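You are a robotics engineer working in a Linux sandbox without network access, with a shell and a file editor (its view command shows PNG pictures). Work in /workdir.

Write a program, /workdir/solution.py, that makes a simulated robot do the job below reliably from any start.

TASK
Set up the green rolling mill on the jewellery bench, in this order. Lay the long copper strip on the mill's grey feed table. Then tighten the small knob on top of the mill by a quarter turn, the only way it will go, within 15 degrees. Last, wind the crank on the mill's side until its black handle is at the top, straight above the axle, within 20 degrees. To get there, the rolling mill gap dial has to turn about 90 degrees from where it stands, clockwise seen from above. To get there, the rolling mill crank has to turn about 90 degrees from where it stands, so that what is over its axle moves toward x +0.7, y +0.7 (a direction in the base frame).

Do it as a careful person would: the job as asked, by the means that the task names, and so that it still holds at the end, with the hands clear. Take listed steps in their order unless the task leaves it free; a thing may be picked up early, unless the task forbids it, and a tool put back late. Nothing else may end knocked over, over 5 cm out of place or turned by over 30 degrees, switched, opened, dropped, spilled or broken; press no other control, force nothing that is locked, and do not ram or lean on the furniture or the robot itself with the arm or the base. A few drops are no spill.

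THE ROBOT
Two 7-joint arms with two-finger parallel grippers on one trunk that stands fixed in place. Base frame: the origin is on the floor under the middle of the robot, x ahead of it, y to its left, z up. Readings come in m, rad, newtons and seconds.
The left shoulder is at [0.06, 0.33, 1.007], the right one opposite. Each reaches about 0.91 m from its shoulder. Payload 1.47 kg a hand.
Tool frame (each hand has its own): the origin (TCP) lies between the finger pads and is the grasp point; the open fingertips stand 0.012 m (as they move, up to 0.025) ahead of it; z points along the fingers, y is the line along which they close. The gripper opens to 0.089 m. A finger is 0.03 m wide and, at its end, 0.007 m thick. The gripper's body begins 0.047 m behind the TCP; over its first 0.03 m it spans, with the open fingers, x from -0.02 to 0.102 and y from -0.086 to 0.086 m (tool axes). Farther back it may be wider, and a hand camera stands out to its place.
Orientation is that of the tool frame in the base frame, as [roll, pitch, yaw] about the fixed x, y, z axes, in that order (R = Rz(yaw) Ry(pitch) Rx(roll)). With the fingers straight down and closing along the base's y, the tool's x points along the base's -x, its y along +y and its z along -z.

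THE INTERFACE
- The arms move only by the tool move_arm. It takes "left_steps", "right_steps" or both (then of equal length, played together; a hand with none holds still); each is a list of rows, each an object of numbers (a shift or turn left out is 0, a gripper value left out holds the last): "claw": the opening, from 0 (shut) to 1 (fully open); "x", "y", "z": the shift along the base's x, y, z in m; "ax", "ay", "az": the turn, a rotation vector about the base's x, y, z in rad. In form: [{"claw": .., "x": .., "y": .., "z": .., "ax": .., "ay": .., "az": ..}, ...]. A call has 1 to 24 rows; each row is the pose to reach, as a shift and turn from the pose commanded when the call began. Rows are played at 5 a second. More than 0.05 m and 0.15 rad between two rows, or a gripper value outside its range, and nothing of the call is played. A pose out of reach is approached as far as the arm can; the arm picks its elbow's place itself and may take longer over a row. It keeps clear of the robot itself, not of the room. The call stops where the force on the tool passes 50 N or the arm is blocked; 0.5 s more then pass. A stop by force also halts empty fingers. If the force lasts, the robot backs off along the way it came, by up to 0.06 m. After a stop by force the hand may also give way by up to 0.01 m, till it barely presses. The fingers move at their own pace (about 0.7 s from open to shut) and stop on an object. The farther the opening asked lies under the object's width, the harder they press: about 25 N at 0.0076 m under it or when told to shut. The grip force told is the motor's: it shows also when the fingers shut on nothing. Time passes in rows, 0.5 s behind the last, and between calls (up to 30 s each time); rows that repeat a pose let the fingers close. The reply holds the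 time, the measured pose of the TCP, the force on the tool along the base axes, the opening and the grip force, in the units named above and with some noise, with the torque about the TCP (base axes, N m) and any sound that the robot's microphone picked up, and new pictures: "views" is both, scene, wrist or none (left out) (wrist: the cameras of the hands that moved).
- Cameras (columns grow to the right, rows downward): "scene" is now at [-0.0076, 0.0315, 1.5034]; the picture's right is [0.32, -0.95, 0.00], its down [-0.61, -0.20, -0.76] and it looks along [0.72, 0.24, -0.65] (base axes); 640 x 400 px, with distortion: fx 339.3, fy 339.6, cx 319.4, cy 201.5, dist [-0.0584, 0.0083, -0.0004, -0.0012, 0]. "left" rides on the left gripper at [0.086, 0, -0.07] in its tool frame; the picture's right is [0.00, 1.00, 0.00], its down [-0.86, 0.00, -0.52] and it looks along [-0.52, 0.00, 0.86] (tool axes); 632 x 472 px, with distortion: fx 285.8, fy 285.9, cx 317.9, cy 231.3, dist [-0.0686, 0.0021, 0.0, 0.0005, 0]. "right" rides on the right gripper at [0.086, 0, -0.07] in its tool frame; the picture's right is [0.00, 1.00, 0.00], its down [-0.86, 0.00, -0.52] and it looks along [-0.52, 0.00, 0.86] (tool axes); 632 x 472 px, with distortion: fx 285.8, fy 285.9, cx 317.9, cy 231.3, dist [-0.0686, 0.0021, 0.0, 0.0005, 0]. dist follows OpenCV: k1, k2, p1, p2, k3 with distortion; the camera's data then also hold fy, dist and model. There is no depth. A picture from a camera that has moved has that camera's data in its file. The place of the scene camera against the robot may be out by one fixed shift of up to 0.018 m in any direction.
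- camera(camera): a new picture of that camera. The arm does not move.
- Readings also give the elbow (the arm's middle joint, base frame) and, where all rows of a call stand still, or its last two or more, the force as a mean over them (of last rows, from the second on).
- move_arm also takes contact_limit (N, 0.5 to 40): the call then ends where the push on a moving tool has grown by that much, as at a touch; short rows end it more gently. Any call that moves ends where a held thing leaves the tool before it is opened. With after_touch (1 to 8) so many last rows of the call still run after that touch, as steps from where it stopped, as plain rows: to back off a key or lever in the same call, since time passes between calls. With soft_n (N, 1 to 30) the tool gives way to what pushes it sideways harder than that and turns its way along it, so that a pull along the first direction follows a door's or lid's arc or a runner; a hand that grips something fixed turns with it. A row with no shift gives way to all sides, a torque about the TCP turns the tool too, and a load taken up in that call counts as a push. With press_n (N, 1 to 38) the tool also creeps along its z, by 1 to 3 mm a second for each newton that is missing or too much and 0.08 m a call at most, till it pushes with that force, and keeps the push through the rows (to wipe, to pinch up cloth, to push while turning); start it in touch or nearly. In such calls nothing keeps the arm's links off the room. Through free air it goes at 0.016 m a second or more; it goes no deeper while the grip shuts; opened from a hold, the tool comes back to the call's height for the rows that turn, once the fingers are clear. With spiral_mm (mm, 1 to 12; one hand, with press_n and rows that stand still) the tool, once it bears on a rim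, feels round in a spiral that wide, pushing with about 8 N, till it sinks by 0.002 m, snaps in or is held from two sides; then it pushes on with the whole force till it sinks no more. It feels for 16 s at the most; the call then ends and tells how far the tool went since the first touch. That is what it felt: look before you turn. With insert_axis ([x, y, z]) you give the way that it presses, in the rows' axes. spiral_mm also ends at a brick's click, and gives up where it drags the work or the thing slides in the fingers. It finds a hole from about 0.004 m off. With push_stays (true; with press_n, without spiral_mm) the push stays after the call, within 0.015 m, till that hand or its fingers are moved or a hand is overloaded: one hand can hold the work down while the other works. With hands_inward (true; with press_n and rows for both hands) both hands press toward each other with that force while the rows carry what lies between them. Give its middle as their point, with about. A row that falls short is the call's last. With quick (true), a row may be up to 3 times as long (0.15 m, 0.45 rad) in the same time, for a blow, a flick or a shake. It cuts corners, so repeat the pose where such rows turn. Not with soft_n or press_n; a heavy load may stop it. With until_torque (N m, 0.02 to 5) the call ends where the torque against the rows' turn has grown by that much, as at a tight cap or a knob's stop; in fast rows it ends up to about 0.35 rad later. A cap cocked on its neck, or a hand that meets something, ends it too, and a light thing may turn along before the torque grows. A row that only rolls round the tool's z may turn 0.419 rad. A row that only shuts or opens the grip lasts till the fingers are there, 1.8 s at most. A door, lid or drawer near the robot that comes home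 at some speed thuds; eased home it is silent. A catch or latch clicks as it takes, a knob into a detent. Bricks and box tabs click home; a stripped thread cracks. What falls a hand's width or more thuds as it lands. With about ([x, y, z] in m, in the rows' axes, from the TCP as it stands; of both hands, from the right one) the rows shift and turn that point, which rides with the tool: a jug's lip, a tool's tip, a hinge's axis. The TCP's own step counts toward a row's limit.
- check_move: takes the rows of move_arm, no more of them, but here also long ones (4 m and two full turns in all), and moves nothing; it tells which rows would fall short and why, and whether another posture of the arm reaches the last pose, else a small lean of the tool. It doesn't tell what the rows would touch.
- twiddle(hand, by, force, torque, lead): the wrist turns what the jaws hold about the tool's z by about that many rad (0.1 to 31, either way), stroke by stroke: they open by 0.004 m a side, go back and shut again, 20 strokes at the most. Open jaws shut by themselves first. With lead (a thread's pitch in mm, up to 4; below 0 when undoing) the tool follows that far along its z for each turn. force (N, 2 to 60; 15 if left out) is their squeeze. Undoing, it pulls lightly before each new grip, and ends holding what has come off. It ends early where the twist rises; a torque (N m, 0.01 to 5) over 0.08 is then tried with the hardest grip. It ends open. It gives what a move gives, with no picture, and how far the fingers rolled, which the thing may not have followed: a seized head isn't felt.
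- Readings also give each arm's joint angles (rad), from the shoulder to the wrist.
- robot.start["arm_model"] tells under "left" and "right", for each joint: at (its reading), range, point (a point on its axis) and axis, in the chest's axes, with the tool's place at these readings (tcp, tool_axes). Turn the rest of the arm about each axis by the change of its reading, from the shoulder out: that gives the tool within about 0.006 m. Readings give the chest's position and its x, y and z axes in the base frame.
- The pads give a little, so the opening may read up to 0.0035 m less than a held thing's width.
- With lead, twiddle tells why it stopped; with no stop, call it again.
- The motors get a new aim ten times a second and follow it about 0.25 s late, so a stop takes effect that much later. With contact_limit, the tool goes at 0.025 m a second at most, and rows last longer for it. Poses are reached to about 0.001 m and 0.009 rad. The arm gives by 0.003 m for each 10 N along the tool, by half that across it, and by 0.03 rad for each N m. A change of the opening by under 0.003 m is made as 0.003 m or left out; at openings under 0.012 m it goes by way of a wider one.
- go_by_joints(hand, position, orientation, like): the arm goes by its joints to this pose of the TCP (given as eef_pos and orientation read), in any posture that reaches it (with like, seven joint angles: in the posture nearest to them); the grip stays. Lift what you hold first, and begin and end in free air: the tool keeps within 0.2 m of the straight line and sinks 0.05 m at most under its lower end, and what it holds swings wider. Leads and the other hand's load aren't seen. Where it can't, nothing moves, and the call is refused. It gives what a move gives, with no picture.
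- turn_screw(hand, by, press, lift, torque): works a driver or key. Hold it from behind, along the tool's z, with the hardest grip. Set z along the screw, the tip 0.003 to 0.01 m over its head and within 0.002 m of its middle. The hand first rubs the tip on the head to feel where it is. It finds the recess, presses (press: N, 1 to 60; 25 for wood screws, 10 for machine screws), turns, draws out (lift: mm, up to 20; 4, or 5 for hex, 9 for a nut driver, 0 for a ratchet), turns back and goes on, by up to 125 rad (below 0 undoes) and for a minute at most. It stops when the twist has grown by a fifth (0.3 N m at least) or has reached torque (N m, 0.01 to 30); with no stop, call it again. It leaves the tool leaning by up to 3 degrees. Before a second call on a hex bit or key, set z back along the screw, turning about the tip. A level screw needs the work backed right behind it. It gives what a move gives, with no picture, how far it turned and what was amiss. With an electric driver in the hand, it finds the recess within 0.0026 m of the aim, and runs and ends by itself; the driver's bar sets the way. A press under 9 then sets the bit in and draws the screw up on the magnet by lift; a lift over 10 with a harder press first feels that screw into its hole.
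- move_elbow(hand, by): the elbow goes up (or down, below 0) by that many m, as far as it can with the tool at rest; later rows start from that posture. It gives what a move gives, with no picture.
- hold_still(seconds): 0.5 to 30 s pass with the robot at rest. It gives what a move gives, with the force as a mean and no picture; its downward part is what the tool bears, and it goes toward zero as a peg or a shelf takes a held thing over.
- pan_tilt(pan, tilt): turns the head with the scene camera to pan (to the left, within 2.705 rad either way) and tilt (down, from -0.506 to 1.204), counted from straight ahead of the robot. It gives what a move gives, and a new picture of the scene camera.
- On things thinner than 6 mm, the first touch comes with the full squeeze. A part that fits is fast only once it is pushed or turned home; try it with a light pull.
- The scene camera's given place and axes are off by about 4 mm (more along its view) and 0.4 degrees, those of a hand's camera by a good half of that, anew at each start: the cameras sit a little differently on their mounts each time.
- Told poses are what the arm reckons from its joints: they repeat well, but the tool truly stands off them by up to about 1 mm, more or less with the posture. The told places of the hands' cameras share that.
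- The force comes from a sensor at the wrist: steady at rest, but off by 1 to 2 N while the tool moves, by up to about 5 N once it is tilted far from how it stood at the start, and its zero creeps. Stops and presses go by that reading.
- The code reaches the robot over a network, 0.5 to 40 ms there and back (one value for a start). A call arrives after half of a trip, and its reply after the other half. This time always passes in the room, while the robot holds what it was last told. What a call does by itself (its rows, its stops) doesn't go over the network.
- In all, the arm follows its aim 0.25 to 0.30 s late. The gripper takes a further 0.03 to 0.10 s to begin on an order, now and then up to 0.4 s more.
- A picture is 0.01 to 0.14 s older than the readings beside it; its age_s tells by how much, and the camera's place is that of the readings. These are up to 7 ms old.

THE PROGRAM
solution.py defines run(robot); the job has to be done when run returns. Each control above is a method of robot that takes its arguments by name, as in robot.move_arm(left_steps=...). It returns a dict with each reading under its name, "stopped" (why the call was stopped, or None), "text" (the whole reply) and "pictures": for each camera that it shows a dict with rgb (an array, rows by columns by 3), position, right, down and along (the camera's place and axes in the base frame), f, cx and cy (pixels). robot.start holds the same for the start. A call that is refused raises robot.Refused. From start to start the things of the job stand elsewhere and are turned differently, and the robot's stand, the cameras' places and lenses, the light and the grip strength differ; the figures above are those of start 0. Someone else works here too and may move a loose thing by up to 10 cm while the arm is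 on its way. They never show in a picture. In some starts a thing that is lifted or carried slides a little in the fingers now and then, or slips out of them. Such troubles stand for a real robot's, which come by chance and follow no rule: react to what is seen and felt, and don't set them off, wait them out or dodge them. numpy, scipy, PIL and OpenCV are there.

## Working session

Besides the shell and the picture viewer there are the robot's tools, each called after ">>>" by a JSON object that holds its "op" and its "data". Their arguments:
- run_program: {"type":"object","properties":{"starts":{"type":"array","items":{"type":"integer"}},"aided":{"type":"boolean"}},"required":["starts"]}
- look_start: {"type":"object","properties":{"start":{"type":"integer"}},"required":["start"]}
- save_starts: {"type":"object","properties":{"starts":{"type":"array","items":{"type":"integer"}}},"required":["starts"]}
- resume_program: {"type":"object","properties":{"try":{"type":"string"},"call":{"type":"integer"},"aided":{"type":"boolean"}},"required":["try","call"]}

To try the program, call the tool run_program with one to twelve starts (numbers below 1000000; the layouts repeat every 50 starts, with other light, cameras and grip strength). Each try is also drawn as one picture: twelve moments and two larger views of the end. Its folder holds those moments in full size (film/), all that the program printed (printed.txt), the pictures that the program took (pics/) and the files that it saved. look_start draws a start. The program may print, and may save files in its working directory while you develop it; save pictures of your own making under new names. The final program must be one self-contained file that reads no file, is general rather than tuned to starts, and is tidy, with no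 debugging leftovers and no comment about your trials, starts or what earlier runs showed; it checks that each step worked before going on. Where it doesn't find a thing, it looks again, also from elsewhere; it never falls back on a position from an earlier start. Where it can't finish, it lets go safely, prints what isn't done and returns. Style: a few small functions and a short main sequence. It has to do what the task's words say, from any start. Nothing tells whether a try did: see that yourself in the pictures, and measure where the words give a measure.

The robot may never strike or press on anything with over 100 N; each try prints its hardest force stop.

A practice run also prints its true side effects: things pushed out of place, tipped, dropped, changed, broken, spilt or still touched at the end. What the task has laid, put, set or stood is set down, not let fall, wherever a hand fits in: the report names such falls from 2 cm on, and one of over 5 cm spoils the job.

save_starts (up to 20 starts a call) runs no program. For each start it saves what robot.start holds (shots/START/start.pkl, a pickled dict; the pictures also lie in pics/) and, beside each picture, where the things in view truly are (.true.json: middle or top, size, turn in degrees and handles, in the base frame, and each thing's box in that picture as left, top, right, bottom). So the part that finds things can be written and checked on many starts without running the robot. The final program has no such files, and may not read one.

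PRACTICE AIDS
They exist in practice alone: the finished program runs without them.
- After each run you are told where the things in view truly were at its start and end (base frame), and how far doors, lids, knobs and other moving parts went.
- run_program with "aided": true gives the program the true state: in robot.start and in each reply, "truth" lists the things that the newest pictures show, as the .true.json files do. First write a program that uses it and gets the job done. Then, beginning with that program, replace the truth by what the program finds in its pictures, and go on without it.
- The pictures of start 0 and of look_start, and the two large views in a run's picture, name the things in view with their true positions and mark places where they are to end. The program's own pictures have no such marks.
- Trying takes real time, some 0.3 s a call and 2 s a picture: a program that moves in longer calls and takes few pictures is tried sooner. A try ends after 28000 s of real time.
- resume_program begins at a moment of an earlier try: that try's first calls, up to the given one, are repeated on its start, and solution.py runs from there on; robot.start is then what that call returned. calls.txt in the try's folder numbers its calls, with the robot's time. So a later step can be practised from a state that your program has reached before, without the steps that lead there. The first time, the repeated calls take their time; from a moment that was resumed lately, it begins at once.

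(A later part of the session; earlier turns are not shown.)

```bash
cd /workdir && cat steps.py && cat droptest.py && cat dbg.py && cat summ.sh
```

```text
def find_mill(robot, left, right):
    """The mill's frame and the arm next to it, whose camera is calibrated on the way."""
    for pan in (0.0, 0.5, -0.5):
        place = spot_mill(View(robot.pan_tilt(pan=pan, tilt=0.7)["pictures"]["scene"]))
        if place is not None:
            break
    else:
        raise Failure("the mill is not in sight")
    arm = left if place[1] > 0 else right
    mill, sightings = Mill(*place, np.arctan2(place[1], place[0])), []
    arm.swing(mill.at(0, -0.05, 0.37), mill.downward(0, 0.35), CAMERA)
    for heading, distance in ((0, 0.2), (0, 0.17), (-QUARTER, 0.17), (-0.8, 0.24), (0.5, 0.18), (-0.4, 0.16)):
        view = arm.face(mill.at(0, 0, PLATE_TOP), mill.downward(heading, 0.35), distance)
        screws = see_screws(view, mill)
        if screws is not None:
            sightings.append((arm.rotation, view.position, screws))
            mill, shift = fit_mill(mill, sightings)
        if len(sightings) == 3:
            arm.camera_shift = shift
            dbg('mill', mill, shift) #D
            return mill, arm
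    raise Failure("the mill's top plate is not seen clearly")


def approach(arm, mill):
    """Brings the hand to a free place above and in front of the mill."""
    if arm.parked:
        arm.swing(mill.at(0, -0.13, 0.25), mill.downward(-QUARTER, 0.4))
    else:
        arm.move(mill.at(0, -0.13, 0.25))


def survey(arm, mill):
    """Looks along the bench for its top, the strip and the other things lying there."""
    for u, w, slant in ((0.24, -0.10, 0), (0.24, -0.12, SLANT), (0.42, -0.08, 0), (0.30, -0.13, 0)):
        arm.swing(mill.at(u, w, 0.33), mill.downward(-QUARTER, slant=slant), CAMERA)
        arm.grip(1.0)
        view = arm.look()
        bench = see_bench(view, mill, u + 0.15 - 0.3 * slant)
        strip = None if bench is None else see_strip(view, mill, bench)
        dbg('survey', strip, bench and bench.front) #D
        if strip is not None:
            return bench, strip, see_clutter(view, mill, bench, strip)
    raise Failure("the strip is not in sight")


def same_place(one, other, within):
    return np.linalg.norm(one[:2] - other[:2]) < within and abs(wrap(one[2] - other[2], np.pi)) < within / 0.04


def look_closely(arm, mill, bench, strip):
    """The strip as seen from right above it, or None if it is lost."""
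    for _ in range(4):
        aim, slant = strip[:2], SLANT if strip[0] < ELBOW_ROOM else 0
        strip = see_strip(arm.face(mill.at(*aim, 0), mill.downward(-QUARTER, slant=slant), 0.19), mill, bench)
        dbg('hover', strip) #D
        if strip is None or np.linalg.norm(strip[:2] - aim) < 0.025:
            return strip
    return None


def drag(arm, mill, top, strip, goal, rotation, reach=0.0, spin=None):
    """Presses the fingertips on the strip, `reach` beyond its middle, and slides it to the goal (u, w).

    To spin it on the way, the fingers press on both its ends. Nothing is slid unless the strip
    shows under the fingers, or a second look from above has found it at the same place.
    """
    claw, part = 0.0 if spin is None else 0.6, CORNER if rotation[2, 0] > 0.1 else TIP
    start = mill.at(*(strip[:2] + swivel(np.array([0, reach]), strip[2])), top.height)
    arm.move(start + 0.045 * UP, rotation, part, claw)
    if not arm.touch(start - 0.007 * UP, part):
        raise Failure("the fingers find nothing to press on")
    dbg('touch', arm) #D
    seen = see_strip(arm.look(), mill, top)
    dbg('under', seen) #D
    if seen is None:
        seen, arm.last_unseen = arm.last_unseen, strip
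    if seen is not None and same_place(seen, strip, 0.02):
        force = float(np.clip(arm.state[arm.side + "_wrist_force"][2] + 4, 2, 9))
        press = {"press_n": force, "insert_axis": [0, 0, -1]}
        shift = mill.at(*goal, 0) - mill.at(*strip[:2], 0)
        arm.play([{}] * 3, **press)
        arm.move(arm.tip + shift, turn(UP, spin or 0) @ rotation, step=0.012, **press)
        dbg('slid', arm) #D
        strip = np.r_[goal, strip[2] + (spin or 0)]
    arm.move(arm.tip + 0.045 * UP)
    return strip


def free_spot(strip, w, clutter):
    """The place at this w, as near to the mill as can be, where the strip can be slid and turned."""
    distance = cKDTree(clutter).query
    axis = np.array([[0, -0.033], [0, 0], [0, 0.033]])
    outline = np.concatenate([swivel(axis, strip[2] * part) for part in (0, 0.5, 1)])

    def cost(u):
        way = np.linspace(strip[:2], (u, w), 15)[:, None] + outline
        return np.maximum(0.03 - distance(way)[0], 0).sum() + 0.05 * u

    return np.array([min(np.arange(ELBOW_ROOM + 0.015, 0.6, 0.005), key=cost), w])


def slide_to_edge(arm, mill):
    """Slides the strip until it points at the robot with one end out over the bench's edge."""
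    strip = None
    for _ in range(20):
        if strip is None:
            bench, strip, clutter = survey(arm, mill)
        strip = look_closely(arm, mill, bench, strip)
        if strip is None:
            arm.move(arm.tip + 0.12 * UP)
            continue
        u, w, along = strip
        goal, inside = free_spot(strip, bench.front + 0.055, clutter), w - bench.front
        heading = wrap(along - QUARTER + 0.43, np.pi) - 0.43
        dbg('plan', goal, inside) #D
        if u < ELBOW_ROOM:
            goal = ELBOW_ROOM + 0.015, goal[1]
            strip = drag(arm, mill, bench, strip, goal, mill.downward(-QUARTER, slant=SLANT))
        elif abs(along) > (0.13 if inside > 0.045 else 0.22) or u > goal[0] + 0.025 or inside > 0.085:
            spin = np.clip(-1.25 * along, -1.1, min(1.1, 1.48 - heading))
            strip = drag(arm, mill, bench, strip, goal, mill.downward(heading), spin=spin)
        elif inside > INSIDE + 0.005:
            goal = u, bench.front + INSIDE
            strip = drag(arm, mill, bench, strip, goal, mill.downward(heading), reach=0.017)
        else:
            return bench, strip
    raise Failure("the strip does not slide to the bench's edge")


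def touch_edge(arm, mill, edge_point):
    """Feels for an edge with the fingers' corner and stands off it a little."""
    if not arm.touch(edge_point + 0.01 * mill.w, CORNER, 2.5):
        raise Failure("the fingers do not find the edge")
    dbg('edge', arm, mill.local(arm.position + arm.rotation @ CORNER)) #D
    arm.move(arm.tip - 0.002 * mill.w)


def pick_up(left, right, mill, bench, strip):
    """Pinches the strip's overhanging end, if the left camera shows it still there, and lifts it."""
    edge = bench.front
    u = strip[0] + (edge - 0.015 - strip[1]) * np.tan(strip[2]) + 0.003
    level = turn(UP, mill.yaw + PINCH_HEADING) @ [[0, 0, 1], [1, 0, 0], [0, 1, 0]]
    left.move(left.tip + 0.1 * UP, claw=1.0)
    left.move(mill.at(u + 0.15, -0.06, 0.33), mill.downward(0, 0.26), CAMERA)
    right.swing(mill.at(u - 0.1, edge - 0.06, 0.14), level, CORNER, PINCH_POSTURE)
    right.move(mill.at(u - 0.06, edge - 0.04, 0.0015), level, CORNER, claw=0.3)
    right.move(mill.at(u, edge - 0.012, 0.0015), level, CORNER)
    touch_edge(right, mill, mill.at(u, edge, 0.0015))
    seen = see_strip(left.look(), mill, bench)
    dbg('watch', seen) #D
    if seen is not None and same_place(seen, strip, 0.008):
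        right.grip(0.0)
        dbg('grip', right) #D
        right.move(right.tip + 0.015 * UP, step=0.01)
        right.move(mill.at(u, edge + 0.025, 0.04), level, CORNER, step=0.02)
        dbg('held', right) #D


def set_down(arm, mill):
    """Carries the held strip to the feed table and lets go of it there, its end still overhanging."""
    u, height = 0.003, TABLE.height + 0.003
    for place in ((0.15, -0.115, 0.04), (0.10, -0.13, height + 0.01), (u, -0.13, height + 0.01), (u, -0.13, height)):
        if not arm.holds_strip:
            return
        arm.move(mill.at(*place), part=CORNER, step=0.025)
        dbg('carry', arm) #D
    touch_edge(arm, mill, mill.at(u, TABLE.front, height))
    arm.touch(arm.tip - 0.006 * UP, force=1.5)
    dbg('down', arm) #D
    arm.grip(0.25)


def bring_strip(left, right, mill):
    """Takes the strip from the bench to the feed table."""
    right.park()
    pick_up(left, right, mill, *slide_to_edge(left, mill))
    set_down(right, mill)
    right.move(right.tip - 0.06 * mill.w, step=0.02)
    right.move(mill.at(0.03, -0.2, 0.24))
    right.park()
    left.park()


def strip_on_table(arm, mill):
    """The strip's place on the feed table, or None."""
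    for heading, lean in ((-QUARTER, 0.4), (-0.5, 0.6)):
        view = arm.face(mill.at(0, -0.08, TABLE.height), mill.downward(heading, lean), 0.22)
        strip = see_strip(view, mill, TABLE)
        dbg('table', strip) #D
        if strip is not None:
            return strip
    return None


def lay_strip(arm, mill, left, right):
    """Tells whether the strip lies in the middle of the feed table, and takes it there if not."""
    approach(arm, mill)
    strip = strip_on_table(arm, mill)
    if strip is None:
        approach(arm, mill)
        bring_strip(left, right, mill)
    elif np.abs(strip[:2] - STRIP_HOME).max() > 0.011:
        reach = max(TABLE.front + 0.012 - strip[1], -0.03)
        drag(arm, mill, TABLE, strip, STRIP_HOME, mill.downward(-QUARTER, 0.45), reach)
    else:
        return True
    return False


def dial_heading(arm, mill):
    approach(arm, mill)
    return see_ridge(arm.face(mill.at(0, 0, RIDGE_TOP), mill.downward(0, 0.35), 0.16), mill)


def turn_dial(arm, mill, goal):
    """Tells whether the dial's ridge has this heading, and turns it there if not."""
    error = wrap(dial_heading(arm, mill) - goal - QUARTER / 2, np.pi) + QUARTER / 2
    dbg('ridge', np.degrees(goal + error), SC) #D
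    if abs(error) < np.radians(7):
        return True
    point, rotation = mill.at(0, 0, RIDGE_GRIP), turn(UP, goal + error) @ mill.downward(0, 0.26)
    arm.move(point, rotation, TIP + [0, 0, 0.035], claw=0.4)
    arm.move(point, step=0.01)
    arm.grip(0.0)
    dbg('dialgrip', arm) #D
    if arm.opening > 0.004:
        for angle in np.linspace(0, -error, 4)[1:]:
            arm.move(point, turn(UP, angle) @ rotation)
            dbg('dial', arm) #D
    arm.grip(0.4)
    arm.move(point, part=TIP + [0, 0, 0.05])
    return False


def crank_angle(arm, mill):
    """Looks at the crank from two sides."""
    approach(arm, mill)
    for u, height in ((0.0, 0.35), (-0.08, 0.33)):
        views = []
        for w, lean in ((-0.01, 0.35), (-0.12, 0.6)):
            arm.move(mill.at(u, w, height), mill.downward(0, lean), CAMERA, claw=1.0)
            views.append(arm.look())
        angle = see_crank(views, mill)
        dbg('crank', angle and np.degrees(angle), SC.max()) #D
        if angle is not None:
            return angle
    raise Failure("the crank's handle is not in sight")


def wind_crank(arm, mill):
    """Tells whether the crank's handle is at the top, and leads it there in a loose grip if not."""
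    angle = crank_angle(arm, mill)
    if abs(angle) < np.radians(10):
        return True
    rotation = mill.downward(-QUARTER, QUARTER / 2, 0.45 * (mill.local(arm.shoulder)[0] - HANDLE_U))
    fork, above = np.array([0, 0, 0.006]), mill.at(-0.13, -0.08, 0.24)
    arm.move(above, rotation, fork, claw=0.55)
    arm.move(handle_at(mill, angle), part=fork + [0, 0, 0.06])
    arm.move(handle_at(mill, angle), part=fork, step=0.015)
    arm.grip(0.0)
    dbg('crankgrip', arm) #D
    if arm.opening > 0.015:
        arm.grip(0.26)
        for between in np.linspace(angle, 0, 7)[1:]:
            arm.move(handle_at(mill, between), rotation, fork, step=0.006)
            dbg('wind', arm) #D
    arm.grip(0.55)
    arm.move(arm.tip - 0.08 * rotation[:, 2])
    arm.move(above, part=fork)
    return False


def let_go(arms):
    """Each hand sets down what it holds, opens, draws back and parks, as far as that can be done."""
    for arm in arms + arms:
        with suppress(Failure, arm.robot.Refused):
            if arm.holds_strip:
                arm.touch(arm.tip - 0.11 * UP)
            if not arm.parked:
                arm.move(arm.tip + 0.005 * UP, claw=min(arm.opening / 0.089 + 0.25, 1.0))
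                arm.move(arm.tip - 0.06 * arm.rotation[:, 2])
                arm.park()


def persist(arms, step, *arguments):
    """Repeats a step until it finds its work done. After a mishap the hands let go and start afresh."""
    mishaps = 0
    for _ in range(10):
        try:
            if step(*arguments):
                return
        except (Failure, arms[0].robot.Refused):
            import traceback;traceback.print_exc();dbg('MISHAP') #D
            mishaps += 1
            if mishaps > 2:
                raise
            let_go(arms)
    raise Failure("it does not come right")


def run(robot):
    dbg('init', robot) #D
    left, right = Arm(robot, "left"), Arm(robot, "right")
    arms = sorted((left, right), key=lambda arm: -arm.sign * arm.position[1])
    to_do = ["laying the strip", "tightening the dial", "winding the crank", "checking the strip"]
    try:
        for arm in arms:
            arm.park()
        mill, near = find_mill(robot, left, right)
        persist(arms, lay_strip, near, mill, left, right)
        to_do.pop(0)
        persist(arms, turn_dial, near, mill, dial_heading(near, mill) - QUARTER)
        to_do.pop(0)
        persist(arms, wind_crank, near, mill)
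        to_do.pop(0)
        persist(arms, lay_strip, near, mill, left, right)
        dbg('DONE') #D
    except (Failure, robot.Refused) as trouble:
        import traceback;traceback.print_exc() #D
        print(f"Not done: {', '.join(to_do)} ({trouble})")
    let_go(arms)


_set_down = set_down
DROPS = {0: (0.125, -0.122, 0.07), 1: (0.085, -0.13, 0.098), 3: (0.11, -0.125, 0.085), 14: (0.06, -0.13, 0.098), 2: (0.285, -0.115, 0.04), 6: (0.2, -0.115, 0.04)}
def set_down(arm, mill):
    key = (round(float(mill.origin[0]), 2), round(float(mill.origin[1]), 2))
    if 'dropped' not in G and arm.holds_strip:
        G['dropped'] = 1
        o = mill.origin[:2]
        stands = {0: (0.622, 0.24), 1: (0.693, 0.311), 3: (0.66, -0.27), 14: (0.56, -0.27), 2: (0.658, 0.276), 6: (0.728, 0.276)}
        k = min(stands, key=lambda k: np.linalg.norm(o - stands[k]))
        place = DROPS[k]
        if place[0] < 0.15:
            arm.move(mill.at(0.15, -0.115, 0.04), part=CORNER, step=0.025)
        if place[0] < 0.10:
            arm.move(mill.at(0.10, -0.13, 0.098), part=CORNER, step=0.025)
        arm.move(mill.at(*place), part=CORNER, step=0.025)
        arm.grip(0.3)
        arm.play([{}] * 3)
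        arm.grip(0.0)
        dbg('DROPPED', arm)
    _set_down(arm, mill)


G={}
def dbg(tag,*a):
    if tag=='init':
        G['f']=open('log.txt','w',buffering=1);r=a[0];G['n']=0;G['last']=r.start;G['T']={t['name']:t for t in r.start.get('truth',[])}
        class Wrap:
            pass
        for name in ('move_arm','camera','go_by_joints','pan_tilt','hold_still'):
            def mk(f,name):
                def g(**k):
                    x=f(**k);G['n']+=1;G['last']=x if 'time' in x else G['last']
                    for t in x.get('truth',[]):G['T'][t['name']]=t
                    if x['stopped'] and 'as much as' not in x['stopped']:print('   STOP',x['time'],x['stopped'][:150],file=G['f'])
                    for w in ('thud','click','sound','heard'):
                        if w in x['text']:i=x['text'].index(w);print('   SOUND',x['text'][max(0,i-60):i+80].replace('\n',' '),file=G['f']);break
                    return x
                return g
            setattr(r,name,mk(getattr(r,name),name))
        return
    o=[]
    for x in a:
        if isinstance(x,Mill):
            G['m']=x;o.append(f'{x.origin.round(4)} {np.degrees(x.yaw):.2f}')
        elif isinstance(x,Arm):
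            o.append(f"{x.side} tip {(G['m'].local(x.tip)*1000).round(1).tolist()} F {x.state[x.side+'_wrist_force']} w {x.opening} q {np.round(x.state[x.side+'_joint angles'],2).tolist()}")
        elif isinstance(x,np.ndarray) and len(x)==3 and tag not in('mill','edge'):
            o.append(f'({x[0]*1000:.0f} {x[1]*1000:.0f} {np.degrees(x[2]):.0f}) sc {SC[0]:.2f}/{SC[2]:.2f}')
        elif isinstance(x,np.ndarray):o.append(str((x*1000).round(1)))
        else:o.append(str(None if x is None else round(float(x),4)))
    if tag in('survey','hover','watch','under','table') and 'copper strip' in G['T']:
        t=G['T']['copper strip'];c=G['m'].local(np.array(t['centre']))*1000
        o.append(f"TRUE ({c[0]:.0f} {c[1]:.0f} {np.degrees(wrap(np.radians(t['yaw']+90)-G['m'].yaw,np.pi)):.0f}) h {c[2]:.0f} tilt {t['tilt']}")
    print(G['n'],G['last']['time'],tag,*o,file=G['f'])
    if tag=='DONE':print('DONE')
#!/bin/bash
for d in runs/$1_*; do L=$d/log.txt; echo "$d: touches $(grep -c ' touch ' $L) slid $(grep -c slid $L) underNone $(grep -c 'under None' $L) surveys $(grep -c survey $L) watch $(grep -c watch $L) table $(grep -c ' table ' $L) ridge $(grep -c ridge $L) crank $(grep -c ' crank ' $L) stop $(grep -c STOP $L) sound $(grep -c SOUND $L) mishap $(grep -c MISHAP $L) dock $(grep watch $L | tail -1 | cut -d' ' -f4-6) w $(grep 'held\|carry\| down' $L | grep -o ' w [0-9.]*' | sort -u | tr -d 'w\n')"; done
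```

>>> {"op": "run_program", "data": {"starts": [0,7,3,14,2,6], "aided": true}}

```text
start 0: the program ran to its end; ended at 921 s after 443 calls; force stops 0; side effects: nylon jaw pliers was pushed out of place; picture: runs/029_start0/film.png
truly, at the start (base frame, m): copper strip middle [0.217, 0.498, 0.861], turned -131.0 degrees; rolling mill feed table top [0.576, 0.194, 0.945], turned -45.0 degrees; rolling mill gap dial middle [0.622, 0.24, 1.047], turned to 0.0 degrees (shut 0.0, open 210.0); rolling mill crank middle [0.698, 0.121, 0.922], turned to 90.0 degrees (shut 0.0, open 360.0)
truly, at the end (base frame, m): 
truly, parts that move: rolling mill gap dial turns from 0 (shut) to 210 (open) degrees: 0 at the start, 0 to 0 on the way, 0 at the end; rolling mill crank turns from 0 (shut) to 360 (open) degrees: 90 at the start, 90 to 90 on the way, 90 at the end; upper roller bearings slides from 0 (shut) to 1 (open) mm: -0.2 at the start, -0.2 to -0.2 on the way, -0.2 at the end; upper mill roller turns from 0 (shut) to 360 (open) degrees: 30 at the start, 30 to 30 on the way, 30 at the end; lower mill roller turns from 0 (shut) to 360 (open) degrees: -30 at the start, -30 to -30 on the way, -30 at the end; nylon jaw pliers jaw turns from 0 (shut) to 24 (open) degrees: 0 at the start, 0 to 0 on the way, 0 at the end; bangle drawer slides from 0 (shut) to 332 (open) mm: 0 at the start, 0 to 0 on the way, 0 at the end; coil winder crank turns from 0 (shut) to 360 (open) degrees: -0 at the start, -0 to -0 on the way, -0 at the end
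Traceback (most recent call last):
  File "solution.py", line 631, in persist
    if step(*arguments):
       ~~~~^^^^^^^^^^^^
  File "solution.py", line 542, in lay_strip
    bring_strip(left, right, mill)
    ~~~~~~~~~~~^^^^^^^^^^^^^^^^^^^
  File "solution.py", line 517, in bring_strip
    pick_up(left, right, mill, *slide_to_edge(left, mill))
                                ~~~~~~~~~~~~~^^^^^^^^^^^^
  File "solution.py", line 468, in slide_to_edge
    raise Failure("the strip does not slide to the bench's edge")
<run_path>.Failure: the strip does not slide to the bench's edge
DONE

start 7: the program ran to its end; ended at 259 s after 159 calls; force stops 0; side effects: copper strip was dropped, not set down; copper strip was let fall 8 cm into its place; picture: runs/029_start7/film.png
truly, at the start (base frame, m): copper strip middle [0.359, 0.641, 0.861], turned -167.0 degrees; rolling mill feed table top [0.646, 0.264, 0.945], turned -45.0 degrees; rolling mill gap dial middle [0.693, 0.311, 1.047], turned to 0.0 degrees (shut 0.0, open 210.0); rolling mill crank middle [0.768, 0.192, 0.922], turned to 90.0 degrees (shut 0.0, open 360.0)
truly, at the end (base frame, m): copper strip middle [0.61, 0.281, 0.861], turned -120.0 degrees; rolling mill feed table top [0.646, 0.264, 0.945], turned -45.0 degrees; rolling mill gap dial middle [0.693, 0.311, 1.047], turned to 0.0 degrees (shut 0.0, open 210.0); rolling mill crank middle [0.768, 0.192, 0.922], turned to 90.0 degrees (shut 0.0, open 360.0); thread tension dial middle [0.241, -0.807, 0.998], turned to 90.0 degrees (shut 0.0, open 180.0); sewing machine start button middle [0.246, -0.811, 0.95], slid to -0.0 (shut 0.0, open 0.002)
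truly, parts that move: rolling mill gap dial turns from 0 (shut) to 210 (open) degrees: 0 at the start, 0 to 0 on the way, 0 at the end; rolling mill crank turns from 0 (shut) to 360 (open) degrees: 90 at the start, 90 to 90 on the way, 90 at the end; upper roller bearings slides from 0 (shut) to 1 (open) mm: -0.2 at the start, -0.2 to -0.2 on the way, -0.2 at the end; upper mill roller turns from 0 (shut) to 360 (open) degrees: 30 at the start, 30 to 30 on the way, 30 at the end; lower mill roller turns from 0 (shut) to 360 (open) degrees: -30 at the start, -30 to -30 on the way, -30 at the end; nylon jaw pliers jaw turns from 0 (shut) to 24 (open) degrees: 0 at the start, 0 to 0 on the way, 0 at the end; bangle drawer slides from 0 (shut) to 332 (open) mm: 0 at the start, 0 to 0 on the way, 0 at the end; work lamp switch slides from 0 (shut) to 2 (open) mm: -0 at the start, -0 to -0 on the way, -0 at the end
mill.downward(-QUARTER, slant=SLANT))
  File "solution.py", line 423, in drag
    arm.move(arm.tip + shift, turn(UP, spin or 0) @ rotation, step=0.012, **press)
    ~~~~~~~~^^^^^^^^^^^^^^^^^^^^^^^^^^^^^^^^^^^^^^^^^^^^^^^^^^^^^^^^^^^^^^^^^^^^^^
  File "solution.py", line 156, in move
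    raise Failure(f"the {self.side} hand falls short of its aim")
<run_path>.Failure: the left hand falls short of its aim
Traceback (most recent call last):
  File "solution.py", line 631, in persist
    if step(*arguments):
       ~~~~^^^^^^^^^^^^
  File "solution.py", line 542, in lay_strip
    bring_strip(left, right, mill)
    ~~~~~~~~~~~^^^^^^^^^^^^^^^^^^^
  File "solution.py", line 517, in bring_strip
    pick_up(left, right, mill, *slide_to_edge(left, mill))
                                ~~~~~~~~~~~~~^^^^^^^^^^^^
  File "solution.py", line 459, in slide_to_edge
    strip = drag(arm, mill, bench, strip, goal, mill.downward(-QUARTER, slant=SLANT))
  File "solution.py", line 423, in drag
    arm.move(arm.tip + shift, turn(UP, spin or 0) @ rotation, step=0.012, **press)
    ~~~~~~~~^^^^^^^^^^^^^^^^^^^^^^^^^^^^^^^^^^^^^^^^^^^^^^^^^^^^^^^^^^^^^^^^^^^^^^
  File "solution.py", line 156, in move
    raise Failure(f"the {self.side} hand falls short of its aim")
<run_path>.Failure: the left hand falls short of its aim
Traceback (most recent call last):
  File "solution.py", line 651, in run
    persist(arms, lay_strip, near, mill, left, right)
    ~~~~~~~^^^^^^^^^^^^^^^^^^^^^^^^^^^^^^^^^^^^^^^^^^
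  File "solution.py", line 631, in persist
    if step(*arguments):
       ~~~~^^^^^^^^^^^^
  File "solution.py", line 542, in lay_strip
    bring_strip(left, right, mill)
    ~~~~~~~~~~~^^^^^^^^^^^^^^^^^^^
  File "solution.py", line 517, in bring_strip
    pick_up(left, right, mill, *slide_to_edge(left, mill))
                                ~~~~~~~~~~~~~^^^^^^^^^^^^
  File "solution.py", line 459, in slide_to_edge
    strip = drag(arm, mill, bench, strip, goal, mill.downward(-QUARTER, slant=SLANT))
  File "solution.py", line 423, in drag
    arm.move(arm.tip + shift, turn(UP, spin or 0) @ rotation, step=0.012, **press)
    ~~~~~~~~^^^^^^^^^^^^^^^^^^^^^^^^^^^^^^^^^^^^^^^^^^^^^^^^^^^^^^^^^^^^^^^^^^^^^^
  File "solution.py", line 156, in move
    raise Failure(f"the {self.side} hand falls short of its aim")
<run_path>.Failure: the left hand falls short of its aim
Not done: laying the strip, tightening the dial, winding the crank, checking the strip (the left hand falls short of its aim)

start 3: the program ran to its end; ended at 241 s after 147 calls; force stops 0; side effects: copper strip on the floor; copper strip was dropped, not set down; picture: runs/029_start3/film.png
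truly, at the start (base frame, m): copper strip middle [0.693, 0.124, 0.861], turned 81.0 degrees; rolling mill feed table top [0.594, -0.27, 0.945], turned -90.0 degrees; rolling mill gap dial middle [0.66, -0.27, 1.047], turned to 0.0 degrees (shut 0.0, open 210.0); rolling mill crank middle [0.629, -0.407, 0.922], turned to 90.0 degrees (shut 0.0, open 360.0)
truly, at the end (base frame, m): copper strip middle [0.124, -0.276, 0.001], turned -74.0 degrees; rolling mill feed table top [0.594, -0.27, 0.945], turned -90.0 degrees; rolling mill gap dial middle [0.66, -0.27, 1.047], turned to 0.0 degrees (shut 0.0, open 210.0); rolling mill crank middle [0.629, -0.407, 0.922], turned to 90.0 degrees (shut 0.0, open 360.0)
truly, parts that move: rolling mill gap dial turns from 0 (shut) to 210 (open) degrees: 0 at the start, 0 to 0 on the way, 0 at the end; rolling mill crank turns from 0 (shut) to 360 (open) degrees: 90 at the start, 90 to 90 on the way, 90 at the end; upper roller bearings slides from 0 (shut) to 1 (open) mm: -0.2 at the start, -0.2 to -0.2 on the way, -0.2 at the end; upper mill roller turns from 0 (shut) to 360 (open) degrees: 30 at the start, 30 to 30 on the way, 30 at the end; lower mill roller turns from 0 (shut) to 360 (open) degrees: -30 at the start, -30 to -30 on the way, -30 at the end; nylon jaw pliers jaw turns from 0 (shut) to 24 (open) degrees: 0 at the start, 0 to 0 on the way, 0 at the end; bangle drawer slides from 0 (shut) to 332 (open) mm: 0 at the start, 0 to 0 on the way, -0 at the end; coil winder crank turns from 0 (shut) to 360 (open) degrees: -0 at the start, -0 to -0 on the way, -0 at the end
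arm, mill)
                            ~~~~~~^^^^^^^^^^^
  File "solution.py", line 384, in survey
    raise Failure("the strip is not in sight")
<run_path>.Failure: the strip is not in sight
Traceback (most recent call last):
  File "solution.py", line 631, in persist
    if step(*arguments):
       ~~~~^^^^^^^^^^^^
  File "solution.py", line 542, in lay_strip
    bring_strip(left, right, mill)
    ~~~~~~~~~~~^^^^^^^^^^^^^^^^^^^
  File "solution.py", line 517, in bring_strip
    pick_up(left, right, mill, *slide_to_edge(left, mill))
                                ~~~~~~~~~~~~~^^^^^^^^^^^^
  File "solution.py", line 448, in slide_to_edge
    bench, strip, clutter = survey(arm, mill)
                            ~~~~~~^^^^^^^^^^^
  File "solution.py", line 384, in survey
    raise Failure("the strip is not in sight")
<run_path>.Failure: the strip is not in sight
Traceback (most recent call last):
  File "solution.py", line 631, in persist
    if step(*arguments):
       ~~~~^^^^^^^^^^^^
  File "solution.py", line 542, in lay_strip
    bring_strip(left, right, mill)
    ~~~~~~~~~~~^^^^^^^^^^^^^^^^^^^
  File "solution.py", line 517, in bring_strip
    pick_up(left, right, mill, *slide_to_edge(left, mill))
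                                ~~~~~~~~~~~~~^^^^^^^^^^^^
  File "solution.py", line 448, in slide_to_edge
    bench, strip, clutter = survey(arm, mill)
                            ~~~~~~^^^^^^^^^^^
  File "solution.py", line 384, in survey
    raise Failure("the strip is not in sight")
<run_path>.Failure: the strip is not in sight
Traceback (most recent call last):
  File "solution.py", line 651, in run
    persist(arms, lay_strip, near, mill, left, right)
    ~~~~~~~^^^^^^^^^^^^^^^^^^^^^^^^^^^^^^^^^^^^^^^^^^
  File "solution.py", line 631, in persist
    if step(*arguments):
       ~~~~^^^^^^^^^^^^
  File "solution.py", line 542, in lay_strip
    bring_strip(left, right, mill)
    ~~~~~~~~~~~^^^^^^^^^^^^^^^^^^^
  File "solution.py", line 517, in bring_strip
    pick_up(left, right, mill, *slide_to_edge(left, mill))
                                ~~~~~~~~~~~~~^^^^^^^^^^^^
  File "solution.py", line 448, in slide_to_edge
    bench, strip, clutter = survey(arm, mill)
                            ~~~~~~^^^^^^^^^^^
  File "solution.py", line 384, in survey
    raise Failure("the strip is not in sight")
<run_path>.Failure: the strip is not in sight
Not done: laying the strip, tightening the dial, winding the crank, checking the strip (the strip is not in sight)

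start 14: the program ran to its end; ended at 189 s after 116 calls; force stops 0; side effects: copper strip on the floor; copper strip was dropped, not set down; copper strip was let fall 87 cm into its place; picture: runs/029_start14/film.png
truly, at the start (base frame, m): copper strip middle [0.513, 0.292, 0.861], turned 88.0 degrees; rolling mill feed table top [0.494, -0.27, 0.945], turned -90.0 degrees; rolling mill gap dial middle [0.56, -0.27, 1.047], turned to 0.0 degrees (shut 0.0, open 210.0); rolling mill crank middle [0.529, -0.407, 0.922], turned to 90.0 degrees (shut 0.0, open 360.0)
truly, at the end (base frame, m): copper strip middle [0.241, -0.297, 0.001], turned 158.0 degrees; rolling mill feed table top [0.494, -0.27, 0.945], turned -90.0 degrees; rolling mill gap dial middle [0.56, -0.27, 1.047], turned to 0.0 degrees (shut 0.0, open 210.0); rolling mill crank middle [0.529, -0.407, 0.922], turned to 90.0 degrees (shut 0.0, open 360.0)
truly, parts that move: rolling mill gap dial turns from 0 (shut) to 210 (open) degrees: 0 at the start, 0 to 0 on the way, 0 at the end; rolling mill crank turns from 0 (shut) to 360 (open) degrees: 90 at the start, 90 to 90 on the way, 90 at the end; upper roller bearings slides from 0 (shut) to 1 (open) mm: -0.2 at the start, -0.2 to -0.2 on the way, -0.2 at the end; upper mill roller turns from 0 (shut) to 360 (open) degrees: 30 at the start, 30 to 30 on the way, 30 at the end; lower mill roller turns from 0 (shut) to 360 (open) degrees: -30 at the start, -30 to -30 on the way, -30 at the end; nylon jaw pliers jaw turns from 0 (shut) to 24 (open) degrees: 0 at the start, 0 to 0 on the way, 0 at the end; bangle drawer slides from 0 (shut) to 332 (open) mm: 0 at the start, 0 to 0 on the way, 0 at the end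; work lamp switch slides from 0 (shut) to 2 (open) mm: -0 at the start, -0 to -0 on the way, -0 at the end
^^^^^^^^^^^^^^^^^^^^^^^^^^^
  File "solution.py", line 156, in move
    raise Failure(f"the {self.side} hand falls short of its aim")
<run_path>.Failure: the right hand falls short of its aim
Traceback (most recent call last):
  File "solution.py", line 631, in persist
    if step(*arguments):
       ~~~~^^^^^^^^^^^^
  File "solution.py", line 542, in lay_strip
    bring_strip(left, right, mill)
    ~~~~~~~~~~~^^^^^^^^^^^^^^^^^^^
  File "solution.py", line 517, in bring_strip
    pick_up(left, right, mill, *slide_to_edge(left, mill))
                                ~~~~~~~~~~~~~^^^^^^^^^^^^
  File "solution.py", line 448, in slide_to_edge
    bench, strip, clutter = survey(arm, mill)
                            ~~~~~~^^^^^^^^^^^
  File "solution.py", line 384, in survey
    raise Failure("the strip is not in sight")
<run_path>.Failure: the strip is not in sight
Traceback (most recent call last):
  File "solution.py", line 631, in persist
    if step(*arguments):
       ~~~~^^^^^^^^^^^^
  File "solution.py", line 542, in lay_strip
    bring_strip(left, right, mill)
    ~~~~~~~~~~~^^^^^^^^^^^^^^^^^^^
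  File "solution.py", line 517, in bring_strip
    pick_up(left, right, mill, *slide_to_edge(left, mill))
                                ~~~~~~~~~~~~~^^^^^^^^^^^^
  File "solution.py", line 448, in slide_to_edge
    bench, strip, clutter = survey(arm, mill)
                            ~~~~~~^^^^^^^^^^^
  File "solution.py", line 384, in survey
    raise Failure("the strip is not in sight")
<run_path>.Failure: the strip is not in sight
Traceback (most recent call last):
  File "solution.py", line 651, in run
    persist(arms, lay_strip, near, mill, left, right)
    ~~~~~~~^^^^^^^^^^^^^^^^^^^^^^^^^^^^^^^^^^^^^^^^^^
  File "solution.py", line 631, in persist
    if step(*arguments):
       ~~~~^^^^^^^^^^^^
  File "solution.py", line 542, in lay_strip
    bring_strip(left, right, mill)
    ~~~~~~~~~~~^^^^^^^^^^^^^^^^^^^
  File "solution.py", line 517, in bring_strip
    pick_up(left, right, mill, *slide_to_edge(left, mill))
                                ~~~~~~~~~~~~~^^^^^^^^^^^^
  File "solution.py", line 448, in slide_to_edge
    bench, strip, clutter = survey(arm, mill)
                            ~~~~~~^^^^^^^^^^^
  File "solution.py", line 384, in survey
    raise Failure("the strip is not in sight")
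<run_path>.Failure: the strip is not in sight
Not done: laying the strip, tightening the dial, winding the crank, checking the strip (the strip is not in sight)

start 2: the program ran to its end; ended at 199 s after 132 calls; force stops 0; side effects: none; picture: runs/029_start2/film.png
truly, at the start (base frame, m): copper strip middle [0.256, 0.523, 0.861], turned -2.0 degrees; rolling mill feed table top [0.611, 0.229, 0.945], turned -45.0 degrees; rolling mill gap dial middle [0.658, 0.276, 1.047], turned to 0.0 degrees (shut 0.0, open 210.0); rolling mill crank middle [0.733, 0.157, 0.922], turned to 90.0 degrees (shut 0.0, open 360.0)
truly, at the end (base frame, m): copper strip middle [0.61, 0.226, 0.946], turned -43.0 degrees; rolling mill feed table top [0.611, 0.229, 0.945], turned -45.0 degrees; rolling mill gap dial middle [0.658, 0.276, 1.047], turned to 89.4 degrees (shut 0.0, open 210.0); rolling mill crank middle [0.754, 0.178, 0.953], turned to 179.3 degrees (shut 0.0, open 360.0); thread tension dial middle [0.206, -0.843, 0.998], turned to 90.0 degrees (shut 0.0, open 180.0); sewing machine start button middle [0.21, -0.847, 0.95], slid to -0.0 (shut 0.0, open 0.002); steel bench block middle [0.382, 0.707, 0.875], turned -45.0 degrees; nylon jaw pliers middle [0.428, 0.449, 0.865], turned 57.0 degrees
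truly, parts that move: rolling mill gap dial turns from 0 (shut) to 210 (open) degrees: 0 at the start, 0 to 89.9 on the way, 89.4 at the end; rolling mill crank turns from 0 (shut) to 360 (open) degrees: 90 at the start, 89.9 to 179.3 on the way, 179.3 at the end; upper roller bearings slides from 0 (shut) to 1 (open) mm: -0.2 at the start, -0.2 to 0.1 on the way, 0.1 at the end; upper mill roller turns from 0 (shut) to 360 (open) degrees: 30 at the start, 30 to 59.8 on the way, 59.8 at the end; lower mill roller turns from 0 (shut) to 360 (open) degrees: -30 at the start, -59.8 to -30 on the way, -59.8 at the end; nylon jaw pliers jaw turns from 0 (shut) to 24 (open) degrees: 0 at the start, 0 to 0 on the way, 0 at the end; bangle drawer slides from 0 (shut) to 332 (open) mm: 0 at the start, 0 to 0 on the way, 0 at the end; work lamp switch slides from 0 (shut) to 2 (open) mm: -0 at the start, -0 to -0 on the way, -0 at the end
DONE

start 6: the program ran to its end; ended at 242 s after 154 calls; force stops 0; side effects: none; picture: runs/029_start6/film.png
truly, at the start (base frame, m): copper strip middle [0.348, 0.725, 0.861], turned -59.0 degrees; rolling mill feed table top [0.682, 0.229, 0.945], turned -45.0 degrees; rolling mill gap dial middle [0.728, 0.276, 1.047], turned to 0.0 degrees (shut 0.0, open 210.0); rolling mill crank middle [0.804, 0.157, 0.922], turned to 90.0 degrees (shut 0.0, open 360.0)
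truly, at the end (base frame, m): copper strip middle [0.679, 0.225, 0.946], turned -44.0 degrees; rolling mill feed table top [0.682, 0.229, 0.945], turned -45.0 degrees; rolling mill gap dial middle [0.728, 0.276, 1.047], turned to 91.6 degrees (shut 0.0, open 210.0); rolling mill crank middle [0.825, 0.178, 0.953], turned to 178.3 degrees (shut 0.0, open 360.0); thread tension dial middle [0.277, -0.842, 0.998], turned to 90.0 degrees (shut 0.0, open 180.0); sewing machine start button middle [0.281, -0.847, 0.95], slid to -0.0 (shut 0.0, open 0.002)
truly, parts that move: rolling mill gap dial turns from 0 (shut) to 210 (open) degrees: 0 at the start, 0 to 91.6 on the way, 91.6 at the end; rolling mill crank turns from 0 (shut) to 360 (open) degrees: 90 at the start, 89.9 to 178.3 on the way, 178.3 at the end; upper roller bearings slides from 0 (shut) to 1 (open) mm: -0.2 at the start, -0.2 to 0.1 on the way, 0.1 at the end; upper mill roller turns from 0 (shut) to 360 (open) degrees: 30 at the start, 30 to 59.4 on the way, 59.4 at the end; lower mill roller turns from 0 (shut) to 360 (open) degrees: -30 at the start, -59.4 to -30 on the way, -59.4 at the end; nylon jaw pliers jaw turns from 0 (shut) to 24 (open) degrees: 0 at the start, 0 to 0 on the way, 0 at the end; bangle drawer slides from 0 (shut) to 332 (open) mm: 0 at the start, 0 to 0 on the way, 0 at the end; work lamp switch slides from 0 (shut) to 2 (open) mm: -0 at the start, -0 to -0 on the way, -0 at the end
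DONE
```

```bash
cd /workdir && for s in 3 14 7; do echo == $s; grep -n -A14 DROPPED runs/029_start$s/log.txt | cut -c1-220; done; echo == 0; grep -n -A60 DROPPED runs/029_start0/log.txt | cut -c1-170
```

```text
== 3
36:76 133.1 DROPPED right tip [118.1, -137.1, 84.4] F [1.1, -0.9, -0.3] w 0.0 q [0.16, 0.08, -0.26, 2.64, 2.05, 1.39, 1.95]
37-84 149.5 table None TRUE (-5 -536 16) h -859 tilt 180
38-86 152.1 table None TRUE (-5 -536 16) h -859 tilt 180
39-91 159.5 survey None -0.1369 TRUE (-5 -536 16) h -859 tilt 180
40-94 163.3 survey None -0.1375 TRUE (-5 -536 16) h -859 tilt 180
41-97 167.1 survey None -0.1368 TRUE (-5 -536 16) h -859 tilt 180
42-100 170.6 survey None -0.1371 TRUE (-5 -536 16) h -859 tilt 180
43-100 170.6 MISHAP
44-106 180.7 table None TRUE (-5 -536 16) h -859 tilt 180
45-108 183.4 table None TRUE (-5 -536 16) h -859 tilt 180
46-113 191.2 survey None -0.1373 TRUE (-5 -536 16) h -859 tilt 180
47-116 195.0 survey None -0.1377 TRUE (-5 -536 16) h -859 tilt 180
48-119 200.2 survey None -0.1367 TRUE (-5 -536 16) h -859 tilt 180
49-122 203.5 survey None -0.1372 TRUE (-5 -536 16) h -859 tilt 180
50-122 203.5 MISHAP
== 14
27:64 106.8 DROPPED right tip [68.4, -142.6, 97.9] F [1.7, -0.7, -0.5] w 0.0 q [0.24, -0.32, -0.65, 2.96, 1.7, 1.3, 1.97]
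28-65 107.7 MISHAP
29-75 125.9 table None TRUE (-28 -319 68) h -859 tilt 0
30-77 128.6 table None TRUE (-28 -319 68) h -859 tilt 0
31-82 136.2 survey None -0.1397 TRUE (-28 -319 68) h -859 tilt 0
32-85 140.0 survey None -0.1397 TRUE (-28 -319 68) h -859 tilt 0
33-88 143.8 survey None -0.1399 TRUE (-28 -319 68) h -859 tilt 0
34-91 147.3 survey None -0.1404 TRUE (-28 -319 68) h -859 tilt 0
35-91 147.3 MISHAP
36-97 157.7 table None TRUE (-28 -319 68) h -859 tilt 0
37-99 160.3 table None TRUE (-28 -319 68) h -859 tilt 0
38-104 169.1 survey None -0.1399 TRUE (-28 -319 68) h -859 tilt 0
39-107 172.8 survey None -0.1398 TRUE (-28 -319 68) h -859 tilt 0
40-110 178.2 survey None -0.1397 TRUE (-28 -319 68) h -859 tilt 0
41-113 183.2 survey None -0.1404 TRUE (-28 -319 68) h -859 tilt 0
== 7
40:84 146.0 DROPPED right tip [94.0, -142.1, 98.3] F [0.5, 0.5, -0.5] w 0.0 q [0.26, 0.91, 0.56, 1.42, 1.55, 0.96, 2.37]
41-92 159.3 table None TRUE (38 -81 -75) h 1 tilt 0
42-94 162.0 table None TRUE (38 -81 -75) h 1 tilt 0
43-98 167.4 survey None -0.1403 TRUE (38 -81 -75) h 1 tilt 0
44-101 171.1 survey (37 -80 -74) sc 0.90/0.91 -0.1404 TRUE (38 -81 -75) h 1 tilt 0
45-103 174.4 hover (36 -80 -74) sc 0.93/0.95 TRUE (38 -81 -75) h 1 tilt 0
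46-103 174.4 plan [205.  -85.4] 0.06
47-105 178.2 touch left tip [32.1, -80.3, 49.2] F [-0.4, 0.3, -1.2] w 0.0 q [0.03, 0.08, -0.07, 2.23, 1.06, 0.58, -1.66]
48-106 178.2 under None TRUE (38 -81 -75) h 1 tilt 0
49-107 180.5 MISHAP
50-116 193.1 table None TRUE (38 -81 -75) h 1 tilt 0
51-118 195.7 table None TRUE (38 -81 -75) h 1 tilt 0
52-122 201.2 survey None -0.1403 TRUE (38 -81 -75) h 1 tilt 0
53-125 205.0 survey (37 -81 -74) sc 0.90/0.91 -0.1406 TRUE (38 -81 -75) h 1 tilt 0
54-127 208.5 hover (36 -81 -74) sc 0.93/0.95 TRUE (38 -81 -75) h 1 tilt 0
== 0
53:104 197.8 DROPPED right tip [133.6, -133.9, 69.9] F [0.0, 0.2, 0.4] w 0.0 q [0.24, 0.68, 0.52, 1.86, 1.78, 1.05, 2.11]
54-112 212.0 table None TRUE (164 -122 -62) h 1 tilt 180
55-114 214.7 table None TRUE (164 -122 -62) h 1 tilt 180
56-118 219.9 survey None -0.1392 TRUE (164 -122 -62) h 1 tilt 180
57-121 223.8 survey (165 -122 -62) sc 0.75/0.82 -0.1397 TRUE (164 -122 -62) h 1 tilt 180
58-123 226.8 hover (165 -122 -62) sc 0.79/0.86 TRUE (164 -122 -62) h 1 tilt 180
59-123 226.8 plan [205.  -84.7] 0.018
60-125 235.7 touch left tip [153.4, -121.0, 10.9] F [-0.1, 0.1, 0.5] w 0.0 q [-0.22, -0.48, 0.24, 2.87, 1.31, 0.59, -1.86]
61-126 235.7 under None TRUE (164 -122 -62) h 1 tilt 180
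62-129 240.2 hover (164 -122 -62) sc 0.80/0.87 TRUE (164 -122 -62) h 1 tilt 180
63-129 240.2 plan [205.  -84.7] 0.018
64-131 249.2 touch left tip [152.9, -120.9, 11.0] F [0.3, 0.7, 0.4] w 0.0 q [-0.2, -0.47, 0.21, 2.86, 1.29, 0.6, -1.85]
65-132 249.2 under None TRUE (164 -122 -62) h 1 tilt 180
66-134 253.4 slid left tip [192.8, -84.6, 10.7] F [0.3, -1.2, 3.7] w 0.0 q [-0.3, -0.44, 0.08, 2.84, 1.15, 0.68, -1.93]
67-137 257.6 hover (200 -88 -60) sc 0.84/0.84 TRUE (200 -88 -60) h 1 tilt 180
68-137 257.6 plan [205.  -84.7] 0.052
69-139 267.9 touch left tip [199.6, -87.8, 7.9] F [0.6, 0.6, 0.6] w 0.0529 q [-1.07, -0.54, 1.06, 2.52, 0.56, 1.0, 0.89]
70-140 267.9 under (199 -86 -60) sc 0.61/0.72 TRUE (200 -88 -60) h 1 tilt 180
71-142 272.8 slid left tip [204.4, -85.2, 5.5] F [0.9, 0.1, 2.7] w 0.0536 q [-1.22, -0.69, 1.16, 2.51, 0.72, 1.08, 1.71]
72-145 279.2 hover (194 -97 -46) sc 0.83/0.83 TRUE (194 -97 -45) h 1 tilt 180
73-145 279.2 plan [205.  -84.7] 0.043
74-147 289.8 touch left tip [193.7, -97.0, 7.9] F [0.2, 0.3, 0.6] w 0.0532 q [-1.05, -0.56, 1.06, 2.52, 0.58, 1.0, 1.15]
75-148 289.8 under (194 -96 -46) sc 0.66/0.79 TRUE (194 -97 -45) h 1 tilt 180
76-150 294.3 slid left tip [205.7, -84.6, 6.9] F [-0.4, 0.6, 4.4] w 0.0536 q [-1.18, -0.65, 1.13, 2.52, 0.68, 1.06, 1.74]
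77-153 300.9 hover (192 -98 -44) sc 0.83/0.83 TRUE (193 -98 -43) h 1 tilt 180
78-153 300.9 plan [205.  -84.7] 0.042
79-155 311.4 touch left tip [191.2, -97.7, 7.7] F [0.1, 0.6, 0.6] w 0.0529 q [-1.01, -0.52, 1.03, 2.52, 0.54, 0.98, 1.23]
80-156 311.4 under (192 -96 -44) sc 0.65/0.76 TRUE (193 -98 -43) h 1 tilt 180
81-158 316.0 slid left tip [204.5, -84.5, 7.2] F [-0.4, 0.7, 3.9] w 0.0536 q [-1.14, -0.6, 1.09, 2.52, 0.63, 1.02, 1.78]
82-161 322.4 hover (192 -98 -42) sc 0.82/0.82 TRUE (193 -98 -42) h 1 tilt 180
83-161 322.4 plan [205.  -84.7] 0.042
84-163 333.3 touch left tip [192.0, -97.5, 8.1] F [0.6, 0.8, 1.1] w 0.0529 q [-0.96, -0.49, 0.99, 2.52, 0.5, 0.96, 1.29]
85-164 333.3 under (191 -97 -42) sc 0.63/0.74 TRUE (193 -98 -42) h 1 tilt 180
86-166 337.6 slid left tip [204.5, -84.2, 7.3] F [0.5, -0.2, 3.7] w 0.0532 q [-1.1, -0.55, 1.06, 2.52, 0.58, 1.0, 1.82]
87-169 344.0 hover (191 -98 -42) sc 0.83/0.83 TRUE (192 -99 -42) h 1 tilt 180
88-169 344.0 plan [205.  -84.7] 0.042
89-171 354.8 touch left tip [191.0, -97.3, 7.9] F [0.5, 0.1, 1.0] w 0.0529 q [-0.92, -0.46, 0.95, 2.53, 0.46, 0.94, 1.33]
90-172 354.8 under (191 -97 -42) sc 0.64/0.75 TRUE (192 -99 -42) h 1 tilt 180
91-174 359.2 slid left tip [205.1, -83.6, 7.7] F [-0.6, 0.6, 4.7] w 0.0532 q [-1.05, -0.52, 1.02, 2.53, 0.54, 0.97, 1.85]
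92-177 365.4 hover (191 -99 -42) sc 0.82/0.82 TRUE (192 -99 -41) h 1 tilt 180
93-177 365.4 plan [205.  -84.7] 0.041
94-179 376.3 touch left tip [190.0, -98.4, 7.8] F [0.2, -0.1, 1.1] w 0.0529 q [-0.88, -0.44, 0.92, 2.52, 0.43, 0.94, 1.35]
95-180 376.3 under (191 -97 -42) sc 0.66/0.77 TRUE (192 -99 -41) h 1 tilt 180
96-182 380.6 slid left tip [205.0, -84.6, 7.1] F [0.3, 0.8, 4.5] w 0.0532 q [-1.01, -0.49, 0.99, 2.53, 0.5, 0.96, 1.88]
97-185 386.9 hover (191 -99 -42) sc 0.82/0.82 TRUE (192 -99 -41) h 1 tilt 180
98-185 386.9 plan [205.  -84.7] 0.041
99-187 397.6 touch left tip [191.0, -98.2, 7.8] F [0.8, -0.1, 1.2] w 0.0529 q [-0.83, -0.42, 0.88, 2.53, 0.4, 0.93, 1.38]
100-188 397.6 under (191 -97 -42) sc 0.64/0.75 TRUE (192 -99 -41) h 1 tilt 180
101-190 402.2 slid left tip [204.8, -83.9, 7.2] F [-0.5, 1.5, 5.5] w 0.0532 q [-0.97, -0.46, 0.95, 2.53, 0.46, 0.95, 1.91]
102-193 408.4 hover (191 -99 -42) sc 0.82/0.81 TRUE (192 -99 -41) h 1 tilt 180
103-193 408.4 plan [205.  -84.7] 0.041
104-195 419.4 touch left tip [190.7, -98.7, 7.8] F [0.3, -0.3, 1.1] w 0.0532 q [-0.8, -0.4, 0.84, 2.53, 0.38, 0.92, 1.39]
105-196 419.4 under (191 -98 -40) sc 0.65/0.76 TRUE (191 -100 -41) h 1 tilt 180
106-198 423.8 slid left tip [204.7, -84.9, 7.2] F [-0.7, 0.2, 5.5] w 0.0536 q [-0.93, -0.44, 0.92, 2.53, 0.44, 0.94, 1.94]
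107-201 430.1 hover (191 -99 -40) sc 0.82/0.82 TRUE (191 -100 -41) h 1 tilt 180
108-201 430.1 plan [205.  -84.7] 0.041
109-203 440.9 touch left tip [191.3, -98.7, 7.9] F [0.1, 0.6, 1.2] w 0.0529 q [-0.75, -0.39, 0.8, 2.54, 0.36, 0.91, 1.44]
110-204 440.9 under (191 -98 -40) sc 0.63/0.74 TRUE (191 -100 -41) h 1 tilt 180
111-206 445.5 slid left tip [205.1, -85.3, 7.3] F [-0.6, 0.7, 5.4] w 0.0536 q [-0.88, -0.42, 0.87, 2.54, 0.4, 0.92, 1.96]
112-209 452.0 hover (190 -99 -40) sc 0.82/0.82 TRUE (191 -100 -41) h 1 tilt 180
113-209 452.0 plan [205.  -84.7] 0.041
```

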